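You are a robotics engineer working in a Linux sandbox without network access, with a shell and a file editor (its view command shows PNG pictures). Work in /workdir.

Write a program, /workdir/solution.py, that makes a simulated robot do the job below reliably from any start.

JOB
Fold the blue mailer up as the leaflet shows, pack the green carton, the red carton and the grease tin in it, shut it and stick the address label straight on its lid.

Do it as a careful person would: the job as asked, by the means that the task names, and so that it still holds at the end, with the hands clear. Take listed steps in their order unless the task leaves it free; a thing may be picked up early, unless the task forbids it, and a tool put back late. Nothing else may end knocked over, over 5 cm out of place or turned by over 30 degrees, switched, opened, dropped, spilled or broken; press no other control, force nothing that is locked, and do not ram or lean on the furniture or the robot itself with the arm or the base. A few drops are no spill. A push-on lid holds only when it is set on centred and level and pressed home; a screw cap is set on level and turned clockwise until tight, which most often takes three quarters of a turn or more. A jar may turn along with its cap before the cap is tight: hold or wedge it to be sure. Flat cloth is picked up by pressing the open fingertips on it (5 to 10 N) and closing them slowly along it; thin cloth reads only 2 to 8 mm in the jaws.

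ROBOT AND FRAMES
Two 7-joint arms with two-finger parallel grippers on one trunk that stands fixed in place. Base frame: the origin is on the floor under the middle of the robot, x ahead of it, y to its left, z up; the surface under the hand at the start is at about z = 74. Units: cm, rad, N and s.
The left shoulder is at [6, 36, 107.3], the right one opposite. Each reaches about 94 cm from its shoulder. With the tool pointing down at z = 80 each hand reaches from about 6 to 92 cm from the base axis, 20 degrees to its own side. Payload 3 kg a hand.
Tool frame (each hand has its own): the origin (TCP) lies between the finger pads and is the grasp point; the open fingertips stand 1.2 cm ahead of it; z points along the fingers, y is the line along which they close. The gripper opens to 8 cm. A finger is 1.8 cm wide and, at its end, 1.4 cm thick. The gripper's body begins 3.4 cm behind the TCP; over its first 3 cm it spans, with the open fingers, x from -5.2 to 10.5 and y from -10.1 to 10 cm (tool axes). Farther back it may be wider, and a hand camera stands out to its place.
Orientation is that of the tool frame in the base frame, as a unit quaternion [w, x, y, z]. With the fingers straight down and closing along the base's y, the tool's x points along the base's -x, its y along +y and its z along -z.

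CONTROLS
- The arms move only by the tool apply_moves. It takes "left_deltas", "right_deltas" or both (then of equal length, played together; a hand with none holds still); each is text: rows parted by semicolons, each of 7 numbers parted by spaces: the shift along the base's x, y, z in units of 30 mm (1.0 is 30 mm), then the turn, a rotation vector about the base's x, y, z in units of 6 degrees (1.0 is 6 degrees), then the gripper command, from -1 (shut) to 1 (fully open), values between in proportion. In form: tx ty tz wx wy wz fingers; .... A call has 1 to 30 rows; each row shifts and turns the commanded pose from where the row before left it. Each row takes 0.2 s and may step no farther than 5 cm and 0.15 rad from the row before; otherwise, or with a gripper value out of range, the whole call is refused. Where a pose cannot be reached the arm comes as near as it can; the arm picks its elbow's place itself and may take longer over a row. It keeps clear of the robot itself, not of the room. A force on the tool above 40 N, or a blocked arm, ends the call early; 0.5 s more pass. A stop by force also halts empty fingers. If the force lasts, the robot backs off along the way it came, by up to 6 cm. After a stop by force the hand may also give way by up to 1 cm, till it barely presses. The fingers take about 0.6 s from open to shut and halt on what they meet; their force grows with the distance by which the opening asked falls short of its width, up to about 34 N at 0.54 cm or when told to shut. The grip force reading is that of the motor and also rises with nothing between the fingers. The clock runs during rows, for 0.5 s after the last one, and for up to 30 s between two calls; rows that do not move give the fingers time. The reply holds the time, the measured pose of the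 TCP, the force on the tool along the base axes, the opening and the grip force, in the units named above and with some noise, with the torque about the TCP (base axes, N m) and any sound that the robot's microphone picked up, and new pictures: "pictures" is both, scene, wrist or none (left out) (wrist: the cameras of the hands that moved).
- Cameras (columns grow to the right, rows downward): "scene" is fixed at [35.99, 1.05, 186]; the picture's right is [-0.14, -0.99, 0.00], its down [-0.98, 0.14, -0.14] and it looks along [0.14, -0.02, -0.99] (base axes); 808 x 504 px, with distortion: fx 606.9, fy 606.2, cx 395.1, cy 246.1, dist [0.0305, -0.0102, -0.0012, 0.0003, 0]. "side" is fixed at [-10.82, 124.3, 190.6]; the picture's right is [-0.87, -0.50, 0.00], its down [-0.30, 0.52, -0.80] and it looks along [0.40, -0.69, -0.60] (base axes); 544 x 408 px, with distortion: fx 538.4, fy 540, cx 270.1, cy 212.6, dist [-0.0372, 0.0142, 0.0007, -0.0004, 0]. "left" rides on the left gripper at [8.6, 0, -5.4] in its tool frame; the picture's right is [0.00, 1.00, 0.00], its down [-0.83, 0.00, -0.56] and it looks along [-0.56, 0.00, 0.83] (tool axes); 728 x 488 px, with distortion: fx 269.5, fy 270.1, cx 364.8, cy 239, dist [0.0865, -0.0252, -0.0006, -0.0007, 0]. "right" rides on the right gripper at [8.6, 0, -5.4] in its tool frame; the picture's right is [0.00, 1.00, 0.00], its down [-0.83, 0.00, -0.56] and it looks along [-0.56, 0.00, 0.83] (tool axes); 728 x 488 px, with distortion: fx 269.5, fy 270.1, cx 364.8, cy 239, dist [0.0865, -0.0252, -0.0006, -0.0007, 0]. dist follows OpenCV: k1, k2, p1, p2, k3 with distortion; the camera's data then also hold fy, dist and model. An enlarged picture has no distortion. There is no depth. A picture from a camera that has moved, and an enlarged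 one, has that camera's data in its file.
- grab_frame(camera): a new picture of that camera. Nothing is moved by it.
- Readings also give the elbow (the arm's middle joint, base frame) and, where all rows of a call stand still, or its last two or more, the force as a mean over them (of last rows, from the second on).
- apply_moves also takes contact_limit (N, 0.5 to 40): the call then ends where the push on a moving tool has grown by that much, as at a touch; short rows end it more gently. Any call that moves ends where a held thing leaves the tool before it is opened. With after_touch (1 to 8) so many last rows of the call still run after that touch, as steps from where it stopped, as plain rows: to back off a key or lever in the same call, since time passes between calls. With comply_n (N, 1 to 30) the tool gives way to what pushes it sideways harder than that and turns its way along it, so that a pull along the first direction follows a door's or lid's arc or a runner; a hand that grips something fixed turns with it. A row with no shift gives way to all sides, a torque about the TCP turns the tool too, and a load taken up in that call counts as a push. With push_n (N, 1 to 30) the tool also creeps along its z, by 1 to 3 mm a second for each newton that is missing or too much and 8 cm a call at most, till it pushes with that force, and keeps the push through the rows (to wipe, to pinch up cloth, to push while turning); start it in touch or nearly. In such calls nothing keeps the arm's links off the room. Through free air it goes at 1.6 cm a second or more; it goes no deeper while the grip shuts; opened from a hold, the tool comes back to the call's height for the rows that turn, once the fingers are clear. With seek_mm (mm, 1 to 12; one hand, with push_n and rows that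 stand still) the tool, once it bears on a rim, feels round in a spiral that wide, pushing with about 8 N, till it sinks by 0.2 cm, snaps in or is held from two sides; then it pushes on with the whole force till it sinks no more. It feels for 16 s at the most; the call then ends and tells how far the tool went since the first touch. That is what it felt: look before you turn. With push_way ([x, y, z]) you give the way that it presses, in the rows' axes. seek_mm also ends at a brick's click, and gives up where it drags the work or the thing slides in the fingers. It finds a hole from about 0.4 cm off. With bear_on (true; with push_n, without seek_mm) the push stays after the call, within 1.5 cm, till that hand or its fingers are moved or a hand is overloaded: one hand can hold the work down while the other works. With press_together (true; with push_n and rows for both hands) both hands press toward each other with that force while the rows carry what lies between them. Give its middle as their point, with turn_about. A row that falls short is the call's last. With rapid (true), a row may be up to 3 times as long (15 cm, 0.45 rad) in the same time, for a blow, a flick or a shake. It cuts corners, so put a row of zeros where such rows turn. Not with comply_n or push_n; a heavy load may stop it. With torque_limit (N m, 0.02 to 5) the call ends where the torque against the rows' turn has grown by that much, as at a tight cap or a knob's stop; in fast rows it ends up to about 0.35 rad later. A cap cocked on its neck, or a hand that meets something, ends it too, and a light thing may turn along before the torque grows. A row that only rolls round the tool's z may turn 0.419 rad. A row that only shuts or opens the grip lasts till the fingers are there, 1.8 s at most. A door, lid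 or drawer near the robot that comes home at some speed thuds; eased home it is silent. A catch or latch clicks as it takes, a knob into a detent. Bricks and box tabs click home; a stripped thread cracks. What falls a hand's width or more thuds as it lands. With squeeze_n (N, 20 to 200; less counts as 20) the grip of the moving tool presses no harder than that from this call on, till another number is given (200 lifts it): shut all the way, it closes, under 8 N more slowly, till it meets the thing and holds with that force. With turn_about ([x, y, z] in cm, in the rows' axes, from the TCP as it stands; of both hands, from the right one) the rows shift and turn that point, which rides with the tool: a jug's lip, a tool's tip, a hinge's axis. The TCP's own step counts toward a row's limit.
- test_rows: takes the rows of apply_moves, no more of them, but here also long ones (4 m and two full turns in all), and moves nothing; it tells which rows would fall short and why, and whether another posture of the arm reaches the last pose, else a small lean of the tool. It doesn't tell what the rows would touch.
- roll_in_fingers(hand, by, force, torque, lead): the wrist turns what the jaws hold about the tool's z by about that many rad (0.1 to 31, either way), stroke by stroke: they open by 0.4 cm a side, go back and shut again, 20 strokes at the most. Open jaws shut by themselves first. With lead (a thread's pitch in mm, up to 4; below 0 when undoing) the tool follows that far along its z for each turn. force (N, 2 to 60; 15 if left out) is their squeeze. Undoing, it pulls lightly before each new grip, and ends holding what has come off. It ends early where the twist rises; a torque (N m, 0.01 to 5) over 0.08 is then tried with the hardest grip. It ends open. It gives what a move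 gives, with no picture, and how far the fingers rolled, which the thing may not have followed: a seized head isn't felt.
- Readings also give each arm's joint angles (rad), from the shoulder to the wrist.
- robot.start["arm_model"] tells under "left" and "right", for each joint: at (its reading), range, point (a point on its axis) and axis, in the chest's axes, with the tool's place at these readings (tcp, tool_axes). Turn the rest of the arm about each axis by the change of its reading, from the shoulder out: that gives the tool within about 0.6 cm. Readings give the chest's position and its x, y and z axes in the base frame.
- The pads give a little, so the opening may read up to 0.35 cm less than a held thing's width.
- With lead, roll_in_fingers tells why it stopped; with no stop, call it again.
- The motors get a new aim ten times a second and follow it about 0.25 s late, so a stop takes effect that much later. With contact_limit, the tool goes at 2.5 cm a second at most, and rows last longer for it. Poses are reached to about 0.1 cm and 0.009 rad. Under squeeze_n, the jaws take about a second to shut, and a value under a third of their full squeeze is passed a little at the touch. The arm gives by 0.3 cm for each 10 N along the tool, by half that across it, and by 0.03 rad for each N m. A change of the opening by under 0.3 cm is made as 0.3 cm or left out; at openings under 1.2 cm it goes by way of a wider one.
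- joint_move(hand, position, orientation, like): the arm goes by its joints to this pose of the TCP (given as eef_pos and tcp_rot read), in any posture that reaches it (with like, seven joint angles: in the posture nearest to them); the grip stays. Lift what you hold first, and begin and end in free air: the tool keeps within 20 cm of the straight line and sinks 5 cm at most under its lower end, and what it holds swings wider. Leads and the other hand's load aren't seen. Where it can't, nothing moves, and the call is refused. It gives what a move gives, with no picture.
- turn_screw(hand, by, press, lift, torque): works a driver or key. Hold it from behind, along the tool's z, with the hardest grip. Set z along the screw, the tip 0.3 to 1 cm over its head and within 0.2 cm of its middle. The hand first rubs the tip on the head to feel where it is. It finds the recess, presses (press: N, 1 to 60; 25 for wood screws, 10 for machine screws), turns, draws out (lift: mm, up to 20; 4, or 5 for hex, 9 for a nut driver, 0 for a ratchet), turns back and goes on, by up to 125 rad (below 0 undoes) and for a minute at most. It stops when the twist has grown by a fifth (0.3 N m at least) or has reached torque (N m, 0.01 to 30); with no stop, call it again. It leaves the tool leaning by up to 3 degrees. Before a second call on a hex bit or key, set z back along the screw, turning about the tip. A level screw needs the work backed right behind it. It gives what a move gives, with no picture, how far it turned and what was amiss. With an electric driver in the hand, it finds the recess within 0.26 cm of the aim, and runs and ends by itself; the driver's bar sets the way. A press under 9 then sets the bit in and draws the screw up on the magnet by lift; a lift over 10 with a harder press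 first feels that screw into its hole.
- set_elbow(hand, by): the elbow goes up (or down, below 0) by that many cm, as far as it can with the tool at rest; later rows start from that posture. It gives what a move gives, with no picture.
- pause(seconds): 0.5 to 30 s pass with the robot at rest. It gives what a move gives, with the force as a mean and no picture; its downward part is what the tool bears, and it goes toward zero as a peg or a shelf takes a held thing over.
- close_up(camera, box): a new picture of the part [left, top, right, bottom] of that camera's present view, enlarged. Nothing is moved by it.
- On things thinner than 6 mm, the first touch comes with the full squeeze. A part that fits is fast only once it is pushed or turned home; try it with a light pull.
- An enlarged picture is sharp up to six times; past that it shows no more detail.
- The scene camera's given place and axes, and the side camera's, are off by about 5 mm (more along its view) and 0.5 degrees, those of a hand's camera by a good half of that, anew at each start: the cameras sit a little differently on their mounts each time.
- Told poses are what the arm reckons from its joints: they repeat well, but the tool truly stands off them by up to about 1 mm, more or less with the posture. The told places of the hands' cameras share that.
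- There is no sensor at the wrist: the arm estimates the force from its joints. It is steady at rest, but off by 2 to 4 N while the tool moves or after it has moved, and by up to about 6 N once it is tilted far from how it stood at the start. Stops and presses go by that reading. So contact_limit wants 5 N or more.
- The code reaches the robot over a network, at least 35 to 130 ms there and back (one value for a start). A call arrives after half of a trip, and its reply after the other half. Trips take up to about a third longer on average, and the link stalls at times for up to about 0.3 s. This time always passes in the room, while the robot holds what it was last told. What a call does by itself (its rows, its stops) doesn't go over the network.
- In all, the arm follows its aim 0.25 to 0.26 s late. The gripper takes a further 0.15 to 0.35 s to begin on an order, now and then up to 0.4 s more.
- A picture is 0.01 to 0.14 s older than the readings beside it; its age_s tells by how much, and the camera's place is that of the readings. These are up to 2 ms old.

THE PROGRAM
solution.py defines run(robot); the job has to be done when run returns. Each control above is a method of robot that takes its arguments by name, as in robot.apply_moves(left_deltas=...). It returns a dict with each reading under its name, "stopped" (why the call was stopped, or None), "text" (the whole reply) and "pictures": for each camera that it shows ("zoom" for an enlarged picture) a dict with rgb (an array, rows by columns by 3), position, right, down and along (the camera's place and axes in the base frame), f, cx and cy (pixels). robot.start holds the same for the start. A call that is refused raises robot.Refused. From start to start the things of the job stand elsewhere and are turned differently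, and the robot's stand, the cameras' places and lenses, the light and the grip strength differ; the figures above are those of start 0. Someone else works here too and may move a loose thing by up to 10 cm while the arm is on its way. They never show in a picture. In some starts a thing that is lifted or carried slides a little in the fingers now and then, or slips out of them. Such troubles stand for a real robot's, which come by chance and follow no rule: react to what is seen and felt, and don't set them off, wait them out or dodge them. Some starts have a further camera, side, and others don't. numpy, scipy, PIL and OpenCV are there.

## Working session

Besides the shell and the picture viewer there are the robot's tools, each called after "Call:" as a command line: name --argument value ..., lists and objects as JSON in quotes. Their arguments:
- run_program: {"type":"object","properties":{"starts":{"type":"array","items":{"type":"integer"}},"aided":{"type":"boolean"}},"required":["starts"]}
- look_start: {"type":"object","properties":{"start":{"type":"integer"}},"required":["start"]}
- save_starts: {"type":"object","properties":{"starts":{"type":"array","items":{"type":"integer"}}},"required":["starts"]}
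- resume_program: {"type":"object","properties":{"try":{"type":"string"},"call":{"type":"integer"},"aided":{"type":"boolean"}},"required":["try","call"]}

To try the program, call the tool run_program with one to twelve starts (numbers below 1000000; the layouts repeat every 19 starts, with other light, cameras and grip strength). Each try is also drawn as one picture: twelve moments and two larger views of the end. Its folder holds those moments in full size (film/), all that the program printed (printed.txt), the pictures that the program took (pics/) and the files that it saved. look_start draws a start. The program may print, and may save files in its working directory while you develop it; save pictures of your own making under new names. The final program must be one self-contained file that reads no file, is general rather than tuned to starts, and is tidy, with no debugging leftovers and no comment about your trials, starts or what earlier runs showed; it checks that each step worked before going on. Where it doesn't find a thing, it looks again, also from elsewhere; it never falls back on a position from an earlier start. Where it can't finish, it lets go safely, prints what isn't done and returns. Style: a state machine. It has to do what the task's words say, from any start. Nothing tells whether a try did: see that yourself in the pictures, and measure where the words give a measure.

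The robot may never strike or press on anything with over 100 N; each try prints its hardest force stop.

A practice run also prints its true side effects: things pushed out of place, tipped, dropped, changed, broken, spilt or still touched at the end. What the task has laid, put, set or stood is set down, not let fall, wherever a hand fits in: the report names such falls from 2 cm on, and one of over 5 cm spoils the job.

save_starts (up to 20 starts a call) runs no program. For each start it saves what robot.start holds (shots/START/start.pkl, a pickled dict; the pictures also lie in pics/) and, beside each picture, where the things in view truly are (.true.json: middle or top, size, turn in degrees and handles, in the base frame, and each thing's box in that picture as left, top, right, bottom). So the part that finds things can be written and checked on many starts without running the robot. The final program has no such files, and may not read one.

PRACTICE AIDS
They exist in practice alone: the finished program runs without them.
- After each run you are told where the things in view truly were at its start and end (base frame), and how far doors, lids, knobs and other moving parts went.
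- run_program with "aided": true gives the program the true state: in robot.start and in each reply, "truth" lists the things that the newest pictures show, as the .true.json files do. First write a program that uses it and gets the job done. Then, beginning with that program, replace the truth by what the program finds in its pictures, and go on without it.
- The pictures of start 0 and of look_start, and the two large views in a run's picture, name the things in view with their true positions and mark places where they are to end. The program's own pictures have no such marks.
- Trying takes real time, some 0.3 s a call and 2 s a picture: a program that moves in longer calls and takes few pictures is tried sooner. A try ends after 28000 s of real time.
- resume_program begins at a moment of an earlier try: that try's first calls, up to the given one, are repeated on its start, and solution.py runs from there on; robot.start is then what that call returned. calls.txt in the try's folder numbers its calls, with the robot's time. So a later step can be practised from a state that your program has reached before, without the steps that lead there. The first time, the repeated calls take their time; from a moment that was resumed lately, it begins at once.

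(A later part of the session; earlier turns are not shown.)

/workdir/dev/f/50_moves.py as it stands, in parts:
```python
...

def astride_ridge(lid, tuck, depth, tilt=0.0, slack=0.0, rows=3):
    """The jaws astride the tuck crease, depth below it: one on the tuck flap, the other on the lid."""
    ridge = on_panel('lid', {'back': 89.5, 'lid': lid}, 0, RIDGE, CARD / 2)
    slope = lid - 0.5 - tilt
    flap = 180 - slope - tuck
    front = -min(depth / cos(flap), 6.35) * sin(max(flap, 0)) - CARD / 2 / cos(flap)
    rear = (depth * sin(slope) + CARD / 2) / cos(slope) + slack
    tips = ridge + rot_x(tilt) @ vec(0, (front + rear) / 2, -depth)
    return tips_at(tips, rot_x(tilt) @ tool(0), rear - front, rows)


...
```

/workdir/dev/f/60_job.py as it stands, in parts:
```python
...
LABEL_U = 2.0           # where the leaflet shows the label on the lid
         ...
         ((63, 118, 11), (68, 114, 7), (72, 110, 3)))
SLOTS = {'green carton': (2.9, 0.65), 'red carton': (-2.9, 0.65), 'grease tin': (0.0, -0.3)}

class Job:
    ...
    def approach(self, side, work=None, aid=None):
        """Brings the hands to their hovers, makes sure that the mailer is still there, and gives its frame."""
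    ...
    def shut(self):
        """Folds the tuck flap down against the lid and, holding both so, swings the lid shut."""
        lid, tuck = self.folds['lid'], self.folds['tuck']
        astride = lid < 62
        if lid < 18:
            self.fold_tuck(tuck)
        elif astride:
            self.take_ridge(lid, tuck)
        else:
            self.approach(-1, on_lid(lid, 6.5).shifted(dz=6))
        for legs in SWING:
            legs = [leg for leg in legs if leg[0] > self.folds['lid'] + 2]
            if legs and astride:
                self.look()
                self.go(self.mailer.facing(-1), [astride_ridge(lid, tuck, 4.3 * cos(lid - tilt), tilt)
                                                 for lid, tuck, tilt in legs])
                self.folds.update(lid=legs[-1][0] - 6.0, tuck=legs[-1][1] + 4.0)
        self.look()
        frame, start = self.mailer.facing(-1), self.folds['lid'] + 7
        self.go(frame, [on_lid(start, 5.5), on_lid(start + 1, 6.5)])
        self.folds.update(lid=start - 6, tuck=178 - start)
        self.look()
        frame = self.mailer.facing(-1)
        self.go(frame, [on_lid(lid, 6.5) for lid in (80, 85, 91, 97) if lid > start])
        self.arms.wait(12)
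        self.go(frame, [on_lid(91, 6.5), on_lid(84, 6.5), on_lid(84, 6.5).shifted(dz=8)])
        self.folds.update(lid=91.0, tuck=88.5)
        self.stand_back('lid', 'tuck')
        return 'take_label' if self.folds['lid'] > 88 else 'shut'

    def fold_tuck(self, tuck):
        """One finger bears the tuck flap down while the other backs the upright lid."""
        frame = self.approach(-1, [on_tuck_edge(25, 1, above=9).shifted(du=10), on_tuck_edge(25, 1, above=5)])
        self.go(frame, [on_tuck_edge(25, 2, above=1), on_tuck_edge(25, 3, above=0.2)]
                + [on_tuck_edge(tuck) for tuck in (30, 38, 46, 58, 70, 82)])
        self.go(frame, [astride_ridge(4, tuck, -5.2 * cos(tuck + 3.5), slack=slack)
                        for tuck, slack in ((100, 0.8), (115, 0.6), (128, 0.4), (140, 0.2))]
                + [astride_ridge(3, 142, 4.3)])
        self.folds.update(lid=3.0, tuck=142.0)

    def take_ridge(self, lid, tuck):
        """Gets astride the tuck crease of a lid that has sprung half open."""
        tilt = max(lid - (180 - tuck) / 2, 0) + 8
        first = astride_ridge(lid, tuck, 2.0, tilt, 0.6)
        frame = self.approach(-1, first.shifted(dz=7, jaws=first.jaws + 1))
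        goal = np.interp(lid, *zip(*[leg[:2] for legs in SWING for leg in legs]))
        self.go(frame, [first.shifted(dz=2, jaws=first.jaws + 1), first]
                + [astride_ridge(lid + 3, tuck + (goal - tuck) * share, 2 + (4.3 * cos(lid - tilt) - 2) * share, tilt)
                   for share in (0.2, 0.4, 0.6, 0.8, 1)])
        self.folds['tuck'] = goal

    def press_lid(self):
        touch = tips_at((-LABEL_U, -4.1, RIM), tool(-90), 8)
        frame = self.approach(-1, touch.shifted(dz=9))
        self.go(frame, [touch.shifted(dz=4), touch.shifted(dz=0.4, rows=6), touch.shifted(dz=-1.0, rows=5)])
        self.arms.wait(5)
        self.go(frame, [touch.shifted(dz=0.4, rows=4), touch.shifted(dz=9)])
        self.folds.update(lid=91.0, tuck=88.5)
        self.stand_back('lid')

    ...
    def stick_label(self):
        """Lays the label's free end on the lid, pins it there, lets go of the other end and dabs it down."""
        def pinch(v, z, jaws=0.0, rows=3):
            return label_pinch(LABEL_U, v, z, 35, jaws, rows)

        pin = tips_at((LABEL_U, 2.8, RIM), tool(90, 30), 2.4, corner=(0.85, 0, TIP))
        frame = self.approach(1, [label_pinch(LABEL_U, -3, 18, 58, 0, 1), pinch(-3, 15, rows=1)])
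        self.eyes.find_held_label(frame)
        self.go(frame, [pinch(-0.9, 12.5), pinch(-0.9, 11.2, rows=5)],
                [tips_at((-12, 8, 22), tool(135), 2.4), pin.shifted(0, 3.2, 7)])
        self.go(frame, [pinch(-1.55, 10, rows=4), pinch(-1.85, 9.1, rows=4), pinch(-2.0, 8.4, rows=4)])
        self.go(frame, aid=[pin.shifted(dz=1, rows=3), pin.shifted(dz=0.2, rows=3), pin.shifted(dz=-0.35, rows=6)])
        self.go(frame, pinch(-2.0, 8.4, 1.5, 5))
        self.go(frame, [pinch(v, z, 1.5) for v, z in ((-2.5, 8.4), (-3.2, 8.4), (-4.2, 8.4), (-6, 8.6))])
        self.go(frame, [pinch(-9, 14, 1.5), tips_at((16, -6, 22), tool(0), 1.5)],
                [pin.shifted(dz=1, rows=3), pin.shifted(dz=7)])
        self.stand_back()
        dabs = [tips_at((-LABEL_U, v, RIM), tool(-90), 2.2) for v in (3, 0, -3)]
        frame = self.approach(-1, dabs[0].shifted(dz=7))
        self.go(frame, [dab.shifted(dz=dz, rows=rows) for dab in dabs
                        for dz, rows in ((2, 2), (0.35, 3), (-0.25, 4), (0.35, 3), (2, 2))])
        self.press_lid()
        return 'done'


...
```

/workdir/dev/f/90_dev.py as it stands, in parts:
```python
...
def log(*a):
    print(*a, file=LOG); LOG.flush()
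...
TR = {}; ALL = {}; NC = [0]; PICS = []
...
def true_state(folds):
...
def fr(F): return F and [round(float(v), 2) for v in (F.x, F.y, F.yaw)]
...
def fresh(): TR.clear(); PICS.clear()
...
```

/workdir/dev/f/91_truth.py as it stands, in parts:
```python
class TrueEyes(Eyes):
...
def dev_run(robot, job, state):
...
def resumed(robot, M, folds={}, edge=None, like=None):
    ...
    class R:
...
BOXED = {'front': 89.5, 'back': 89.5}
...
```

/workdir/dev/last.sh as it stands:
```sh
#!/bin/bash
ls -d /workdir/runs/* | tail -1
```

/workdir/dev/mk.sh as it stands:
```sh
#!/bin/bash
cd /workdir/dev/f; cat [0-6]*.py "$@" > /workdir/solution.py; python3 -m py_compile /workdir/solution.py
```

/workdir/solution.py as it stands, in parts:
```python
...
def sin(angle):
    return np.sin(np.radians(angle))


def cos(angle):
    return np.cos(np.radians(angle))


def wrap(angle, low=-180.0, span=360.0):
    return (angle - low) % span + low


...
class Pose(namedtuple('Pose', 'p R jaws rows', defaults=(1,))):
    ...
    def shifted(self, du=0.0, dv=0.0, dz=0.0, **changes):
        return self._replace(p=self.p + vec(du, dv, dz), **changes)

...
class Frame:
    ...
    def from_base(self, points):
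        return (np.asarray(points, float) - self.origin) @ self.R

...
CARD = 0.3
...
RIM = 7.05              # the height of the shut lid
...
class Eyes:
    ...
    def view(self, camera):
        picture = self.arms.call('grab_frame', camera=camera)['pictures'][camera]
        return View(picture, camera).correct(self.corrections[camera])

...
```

View /workdir/v/m1.png

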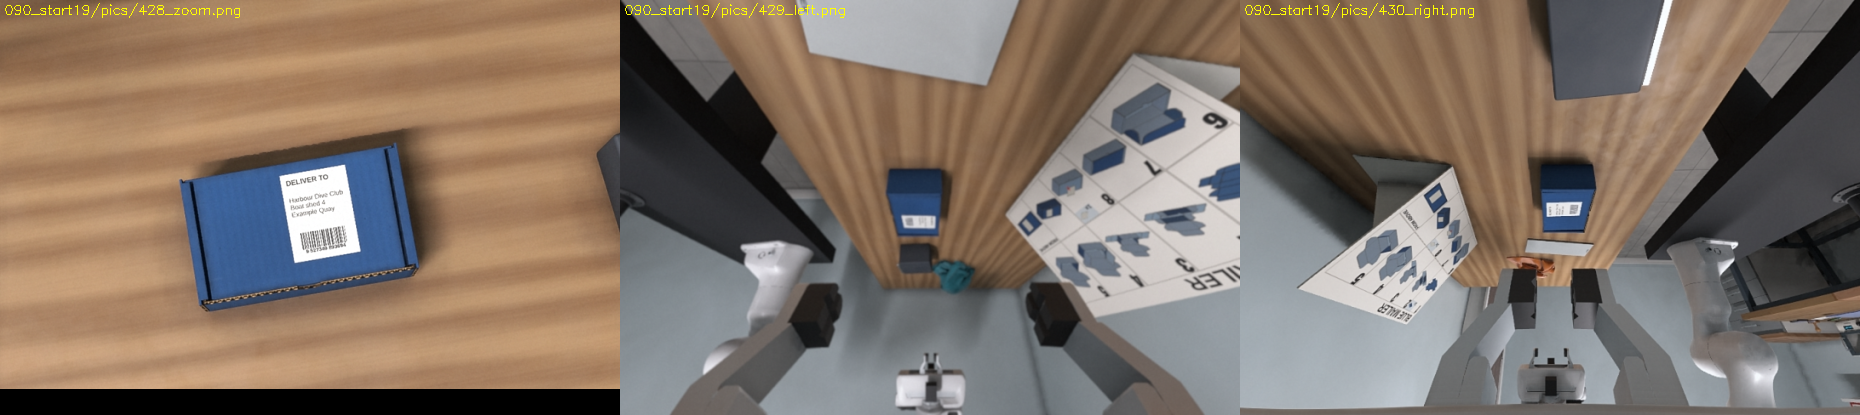

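```bash
cd /workdir/dev/f; python3 - <<'EOF'
s=open('60_job.py').read()
a=s.index("SWING = "); b=s.index("SLOTS = {")
s=s[:a]+'''SWING = (((7, 118, 4), (12, 118, 9), (18, 118, 15), (26, 118, 23)),      # lid, tuck flap, the hand's tilt
         ((35, 117, 28), (43, 116, 24), (50, 115, 19), (58, 114, 14)),
         ((63, 113, 10), (68, 111, 6), (72, 109, 3)))
'''+s[b:]
s=s.replace('''[astride_ridge(lid, tuck, 4.3 * cos(lid - tilt), tilt)
                                                 for lid, tuck, tilt in legs])''','''[astride_ridge(*leg) for leg in legs])''')
s=s.replace('''        self.go(frame, [astride_ridge(4, tuck, -5.2 * cos(tuck + 3.5), slack=slack)
                        for tuck, slack in ((100, 0.8), (115, 0.6), (128, 0.4), (140, 0.2))]
                + [astride_ridge(3, 142, 4.3)])
        self.folds.update(lid=3.0, tuck=142.0)''','''        self.go(frame, [astride_ridge(4, tuck, 0, slack) for tuck, slack in ((100, 0.8), (110, 0.5), (118, 0.1))])
        self.folds.update(lid=3.0, tuck=118.0)''')
a=s.index("        tilt = max(lid - (180"); b=s.index("    def press_lid")
s=s[:a]+'''        tilt = 10.0
        first = astride_ridge(lid, tuck, tilt, 0.4, 0.7)
        frame = self.approach(-1, first.shifted(dz=7, jaws=8))
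        self.go(frame, [first.shifted(dz=2, jaws=8), first]
                + [astride_ridge(lid + 3, tuck + (116 - tuck) * share, tilt, 0, 0.7 + 0.3 * share)
                   for share in (0.2, 0.4, 0.6, 0.8, 1)])
        self.folds['tuck'] = 116.0

'''+s[b:]
s=s.replace("pinch(-0.9, 12.5), pinch(-0.9, 11.2, rows=5)","pinch(-1.45, 12.5), pinch(-1.45, 11.2, rows=5)")
s=s.replace("[pinch(-1.55, 10, rows=4), pinch(-1.85, 9.1, rows=4), pinch(-2.0, 8.4, rows=4)]","[pinch(-2.1, 10, rows=4), pinch(-2.4, 9.1, rows=4), pinch(-2.55, 8.4, rows=4)]")
s=s.replace("pinch(-2.0, 8.4, 1.5, 5)","pinch(-2.55, 8.4, 1.5, 5)")
s=s.replace("((-2.5, 8.4), (-3.2, 8.4), (-4.2, 8.4), (-6, 8.6))","((-3.05, 8.4), (-3.75, 8.4), (-4.75, 8.4), (-6.5, 8.6))")
s=s.replace("(LABEL_U, 2.8, RIM)","(LABEL_U, 2.3, RIM)")
open('60_job.py','w').write(s)
s=open('50_moves.py').read()
s=s.replace('''def astride_ridge(lid, tuck, depth, tilt=0.0, slack=0.0, rows=3):
    """The jaws astride the tuck crease, depth below it: one on the tuck flap, the other on the lid."""''','''def astride_ridge(lid, tuck, tilt, slack=0.0, reach=1.0, rows=3):
    """The jaws astride the tuck crease: one fingertip on the tuck flap, the other on the lid."""''')
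s=s.replace('''    front = -min(depth / cos(flap), 6.35) * sin(max(flap, 0)) - CARD / 2 / cos(flap)
''','''    depth = reach * min(4.3 * cos(slope), 5.2 * cos(flap))
    front = -(depth * sin(max(flap, 0)) + CARD / 2) / cos(flap)
''')
open('50_moves.py','w').write(s)
EOF
cat > x1.py <<'EOF'
def run(robot):
    job = resumed(robot, (56.4, -.1, -90), dict(BOXED, tuck=25, **{'left wing': 93, 'right wing': 94})); self = job
    go = job.go
    def go2(*a, **k):
        go(*a, **k); fresh(); job.eyes.view('scene'); M, got = true_state(job.folds); t = TR.get('address label')
        log('      >>', fr(M), got.get('lid'), got.get('tuck'), t and (M.from_base(t['centre']), round(wrap(t['yaw'] - M.yaw),1), t['tilt']))
    job.go = go2
    dev_run(robot, job, 'shut')
EOF
../mk.sh 90_dev.py 91_truth.py x1.py; cd /workdir; python3 -c "
import solution as s
for l in ((4,100,0,.8),(4,110,0,.5),(4,118,0,.1))+sum(s.SWING,())+((47,68,10,.4,.7),(47,83,10,.4,.7),(50,116,10)):
    p=s.astride_ridge(*l); print(l,(p.p+p.R[:,2]*1.28).round(2),round(p.jaws,2))
"; rm -f log.txt looks.jsonl
```

```text
(4, 100, 0, 0.8) [ 0.    2.72 16.79] 6.72
(4, 110, 0, 0.5) [ 0.    2.87 15.93] 5.92
(4, 118, 0, 0.1) [ 0.    2.9  15.28] 5.14
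(7, 118, 4) [ 0.    2.42 15.16] 5.04
(12, 118, 9) [ 0.    1.72 14.84] 5.04
(18, 118, 15) [ 0.    0.94 14.38] 5.04
(26, 118, 23) [ 0.   -0.03 13.64] 5.04
(35, 117, 28) [ 0.   -0.95 12.59] 5.09
(43, 116, 24) [ 0.   -1.35 11.3 ] 5.3
(50, 115, 19) [ 0.   -1.57 10.62] 5.08
(58, 114, 14) [ 0.   -1.92 10.14] 4.62
(63, 113, 10) [ 0.   -2.14  9.8 ] 4.49
(68, 111, 6) [ 0.   -2.35  9.42] 4.51
(72, 109, 3) [ 0.   -2.48  9.09] 4.63
(47, 68, 10, 0.4, 0.7) [ 0.   -3.47 13.46] 5.38
(47, 83, 10, 0.4, 0.7) [ 0.   -2.67 12.71] 5.39
(50, 116, 10) [ 0.   -1.41 11.03] 4.61
```

Call:
resume_program --try "085_start19" --call 273 --aided true

```text
start 19: the program ran to its end; ended at 684 s after 105 calls; force stops 0; side effects: none; picture: runs/091_start19/film.png
truly, at the start (base frame, cm): blue mailer middle [46.0, 2.7, 74.1], turned -73.0 degrees; green carton middle [63.1, 35.1, 75.6], turned -100.0 degrees; blue mailer inside top [46.3, 2.9, 74.3], turned -73.0 degrees; red carton middle [55.4, 36.4, 75.6], turned -100.0 degrees; grease tin middle [47.9, 37.7, 75.6], turned -100.0 degrees; address label middle [48.1, -36.6, 81.5], turned -85.0 degrees; order board middle [55.2, 36.4, 74.4], turned -100.0 degrees; orange towel middle [64.8, 56.0, 75.9], its own corners [[61.8, 51.2, 74.3], [56.2, 59.6, 74.3], [59.7, 60.9, 78.0], [77.1, 47.5, 74.3]], 36% lying open; blue mailer left lid wing middle [59.8, 18.9, 74.1], turned to 0.0 degrees (shut 90.0, open 0.0); blue mailer right back ear middle [58.1, -6.1, 74.1], turned to 0.0 degrees (shut 90.0, open 0.0); blue mailer right inner wall middle [52.2, -17.1, 74.1], turned to 0.0 degrees (shut 90.0, open 0.0); blue mailer right wall top middle [51.0, -13.6, 74.1], turned to 0.0 degrees (shut 90.0, open 0.0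); blue mailer right outer wall middle [49.9, -10.0, 74.1], turned to -0.0 degrees (shut 90.0, open 0.0); blue mailer left back ear middle [50.9, 16.9, 74.1], turned to 0.0 degrees (shut 90.0, open 0.0); blue mailer right lid wing middle [66.5, -2.7, 74.1], turned to 0.0 degrees (shut 90.0, open 0.0); blue mailer left inner wall middle [39.8, 22.6, 74.1], turned to 0.0 degrees (shut 90.0, open 0.0)
truly, at the end (base frame, cm): blue mailer middle [55.6, 0.1, 74.1], turned -90.0 degrees; green carton middle [56.2, -3.0, 75.1], turned 0.0 degrees; blue mailer inside top [56.0, 0.1, 74.3], turned -90.0 degrees; red carton middle [56.3, 3.1, 75.1], turned 0.0 degrees; grease tin middle [55.4, -0.1, 76.7], turned -100.0 degrees; address label middle [56.0, -1.9, 81.0], turned -89.0 degrees; label feeder middle [52.3, -36.2, 77.7], turned -85.0 degrees; order board middle [55.2, 36.4, 74.4], turned -100.0 degrees; orange towel middle [64.8, 56.0, 75.9], its own corners [[61.8, 51.2, 74.3], [56.2, 59.6, 74.3], [59.7, 60.9, 78.0], [77.1, 47.5, 74.3]], 36% lying open; teal swim shirt middle [68.7, -57.9, 77.2], its own corners (two of the hem, then the upper outer ends) [[76.6, -57.5, 74.1], [69.4, -58.3, 74.1], [63.8, -48.1, 74.1], [74.2, -65.6, 74.1]], the middle of its top edge [60.3, -55.7, 74.5], 21% lying open; blue mailer left wall top middle [55.6, 9.6, 81.1], turned to 81.3 degrees (shut 90.0, open 0.0); blue mailer right wall top middle [55.6, -9.5, 81.1], turned to 83.0 degrees (shut 90.0, open 0.0); blue mailer left outer wall middle [55.6, 9.9, 77.6], turned to 89.7 degrees (shut 90.0, open 0.0); blue mailer right outer wall middle [55.6, -9.8, 77.6], turned to 89.6 degrees (shut 90.0, open 0.0); blue mailer left inner wall middle [55.6, 9.2, 77.8], turned to 98.0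 degrees (shut 90.0, open 0.0); blue mailer left lid wing middle [55.8, 8.6, 78.3], turned to 93.2 degrees (shut 90.0, open 0.0)
truly, parts that move: blue mailer left lid wing turns from 90 (shut) to 0 (open) degrees: 0 at the start, 0 to 93.3 on the way, 93.2 at the end; blue mailer right back ear turns from 90 (shut) to 0 (open) degrees: 0 at the start, 0 to 89.5 on the way, 89.5 at the end; blue mailer right inner wall turns from 90 (shut) to 0 (open) degrees: 0 at the start, 0 to 96.4 on the way, 96.3 at the end; blue mailer right wall top turns from 90 (shut) to 0 (open) degrees: 0 at the start, 0 to 83 on the way, 83 at the end; blue mailer right outer wall turns from 90 (shut) to 0 (open) degrees: -0 at the start, -0 to 89.6 on the way, 89.6 at the end; blue mailer left back ear turns from 90 (shut) to 0 (open) degrees: 0 at the start, 0 to 89.5 on the way, 89.5 at the end; blue mailer right lid wing turns from 90 (shut) to 0 (open) degrees: 0 at the start, 0 to 94.3 on the way, 94.2 at the end; blue mailer left inner wall turns from 90 (shut) to 0 (open) degrees: 0 at the start, 0 to 98.1 on the way, 98 at the end
```

```bash
cd /workdir; cat $(dev/last.sh)/log.txt | grep -v LOOK | cut -c1-150
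```

```text
== shut
#1 t=567 approach:644 | l e0.09 F1,1,1 o6.28 el24,25 
      >> [56.39, -0.1, -90.0] 0.9 24.7 (array([36.5 , -8.29,  7.5 ]), np.float64(5.0), 0)
#6 t=571 fold_tuck:951 | l e0.18 F0,0,2 o6.28 el23,25 
      >> [56.46, -0.2, -90.01] 4.5 79.8 (array([36.4 , -8.36,  7.5 ]), np.float64(5.0), 0)
#8 t=574 fold_tuck:953 | l e0.14 F2,2,4 o5.11 el24,24 
      >> [56.48, -0.2, -89.88] 5.1 115.4 (array([36.38, -8.45,  7.5 ]), np.float64(4.9), 0)
#13 t=577 shut:933 | l e0.09 F4,0,4 o5.15 el20,23 
      >> [56.47, -0.15, -89.84] 22.4 118.4 (array([36.43, -8.47,  7.5 ]), np.float64(4.8), 0)
#18 t=581 shut:933 | l e0.23 F0,-1,3 o4.64 el22,23 stopped in row 12 (left hand): the held thing left the tool; the commanded pose is now the meas
      >> [56.24, -0.1, -90.04] 51.7 118.2 (array([36.5 , -8.11,  7.5 ]), np.float64(5.0), 0)
#23 t=583 shut:933 | l e1.00 F2,2,2 o4.41 el22,23 stopped in row 3 (left hand): the held thing left the tool; the commanded pose is now the measu
#24 t=585 shut:933 | l e0.11 F2,0,6 o4.72 el24,24 
      >> [56.49, -0.09, -90.14] 69.2 104.1 (array([36.53, -8.3 ,  7.5 ]), np.float64(5.1), 0)
#29 t=587 shut:937 | l e0.12 F4,2,2 o6.55 el24,24 
      >> [56.03, -0.0, -90.15] 68.9 104.4 (array([36.62, -7.84,  7.5 ]), np.float64(5.2), 0)
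#34 t=590 shut:941 | l e0.36 F-3,4,10 o6.51 el24,24 
      >> [55.6, 0.1, -89.99] 91.3 88.3 (array([36.7 , -7.51,  7.5 ]), np.float64(5.0), 0)
#36 t=603 pause 
#37 t=605 shut:943 | l e0.07 F2,-1,-1 o6.51 el20,26 
      >> [55.6, 0.1, -89.98] 91.4 88.2 (array([36.7 , -7.51,  7.5 ]), np.float64(5.0), 0)
#39 t=608 stand_back:638 | l e0.07 F2,-2,2 o6.51 el12,37 | r e0.04 F-1,0,-1 o3.35 el12,-37 
== take_label
#45 t=616 take_label:978 | r e0.07 F0,-1,0 o2.96 el11,-59 
      >> [55.62, 0.1, -90.11] None 88.2 (array([36.72, -7.45,  7.5 ]), np.float64(5.1), 0)
#49 t=620 take_label:982 | r e0.04 F-1,1,0 o1.29 el11,-58 
      >> [55.62, 0.1, -90.11] None 88.2 (array([36.61, -6.25,  8.5 ]), np.float64(5.1), 4)
#51 t=622 take_label:984 | r e0.19 F1,0,6 o0.04 el11,-58 
      >> [55.62, 0.1, -90.11] None 88.2 (array([36.72, -7.85,  9.7 ]), np.float64(5.1), 56)
#53 t=625 take_label:985 | r e0.10 F-2,0,-1 o0.04 el11,-50 
      >> [55.61, 0.1, -90.03] 91.4 None (array([36.4 , -3.89, 13.2 ]), np.float64(5.0), 61)
== stick_label
#55 t=628 approach:644 | r e0.06 F-1,0,-1 o0.04 el28,-37 
      >> [55.6, 0.1, -90.02] 91.4 None (array([ 2. , -0.6, 13. ]), np.float64(1.0), 40)
      HELD (array([ 2. , -0.5, 12.9]), -89.0, 40)
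#63 t=633 stick_label:996 | l e0.02 F1,0,0 o2.38 el33,24 | r e0.07 F0,0,0 o0.04 el32,-39 
      >> [55.6, 0.1, -90.03] 91.4 88.2 (array([2. , 1.2, 9.4]), np.float64(1.0), 35)
#65 t=636 stick_label:998 | r e0.08 F-2,-1,0 o0.04 el34,-39 
      >> [55.58, 0.1, -89.92] 91.4 88.2 (array([2.  , 0.62, 8.  ]), np.float64(0.9), 0)
#67 t=639 stick_label:999 | l e0.43 F1,2,11 o2.38 el33,24 
      >> [55.57, 0.1, -89.9] 91.0 88.7 (array([2.  , 0.63, 7.9 ]), np.float64(0.9), 2)
#69 t=641 stick_label:1000 | r e0.10 F-1,0,-1 o1.52 el34,-39 
      >> [55.55, 0.1, -90.07] 91.5 88.1 (array([2.  , 0.65, 7.9 ]), np.float64(1.1), 0)
#71 t=644 stick_label:1001 | r e0.08 F0,-1,0 o1.52 el33,-39 
      >> [55.55, 0.1, -90.07] 91.5 88.1 (array([2.  , 0.35, 7.1 ]), np.float64(1.1), 0)
#73 t=646 stick_label:1002 | l e0.06 F-2,0,2 o2.38 el31,25 | r e0.05 F0,1,0 o1.52 el25,-56 
      >> [55.56, 0.1, -90.1] 91.5 88.1 (array([2.  , 0.35, 7.  ]), np.float64(1.1), 2)
#75 t=650 stand_back:638 | l e0.08 F1,0,0 o2.38 el12,37 | r e0.04 F0,1,-1 o1.52 el15,-65 
#76 t=653 joint_move | r e0.07 F1,0,0 o1.52 el12,-37 
   straighten right [ 1.63 -1.34 -1.27  2.06 -0.91  1.49 -0.95] [-0.05 -0.05 -0.1   2.12  0.41  1.17 -1.91]
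#80 t=657 approach:644 | l e0.17 F0,0,1 o2.38 el25,24 
      >> [55.56, 0.1, -90.1] 91.5 88.1 (array([2.  , 0.35, 7.  ]), np.float64(1.1), 2)
#85 t=665 stick_label:1007 | l e0.03 F1,1,-1 o2.38 el23,23 
#86 t=668 stick_label:1007 | l e0.13 F1,-1,-1 o2.38 el24,23 
      >> [55.57, 0.09, -89.92] 91.5 88.1 (array([1.99, 0.32, 7.  ]), np.float64(0.9), 2)
#88 t=669 approach:644 | l e0.09 F1,0,0 o7.96 el20,25 
      >> [55.57, 0.09, -89.92] 91.5 88.1 (array([1.99, 0.32, 7.  ]), np.float64(0.9), 2)
#93 t=673 press_lid:969 | l e0.70 F-1,3,17 o8.00 el24,22 
      >> [55.58, 0.07, -90.02] 91.5 88.1 (array([1.97, 0.32, 7.  ]), np.float64(1.0), 2)
#95 t=678 pause 
#96 t=680 press_lid:971 | l e0.05 F1,1,0 o7.96 el20,25 
      >> [55.61, 0.07, -90.17] 91.5 88.1 (array([1.97, 0.39, 7.  ]), np.float64(1.2), 2)
#98 t=684 stand_back:638 | l e0.08 F2,0,1 o7.96 el12,37 | r e0.03 F1,0,0 o1.52 el12,-37 
END [55.6, 0.07, -90.0] Ro=90 Rt=83 Lo=90 Lt=81 Li=98 Lw=93 (array([1.97, 0.4 , 7.  ]), np.float64(1.0), 2)
```

```bash
cd /workdir/dev/f; ../mk.sh 90_dev.py 91_truth.py
```

```text
(no output)
```

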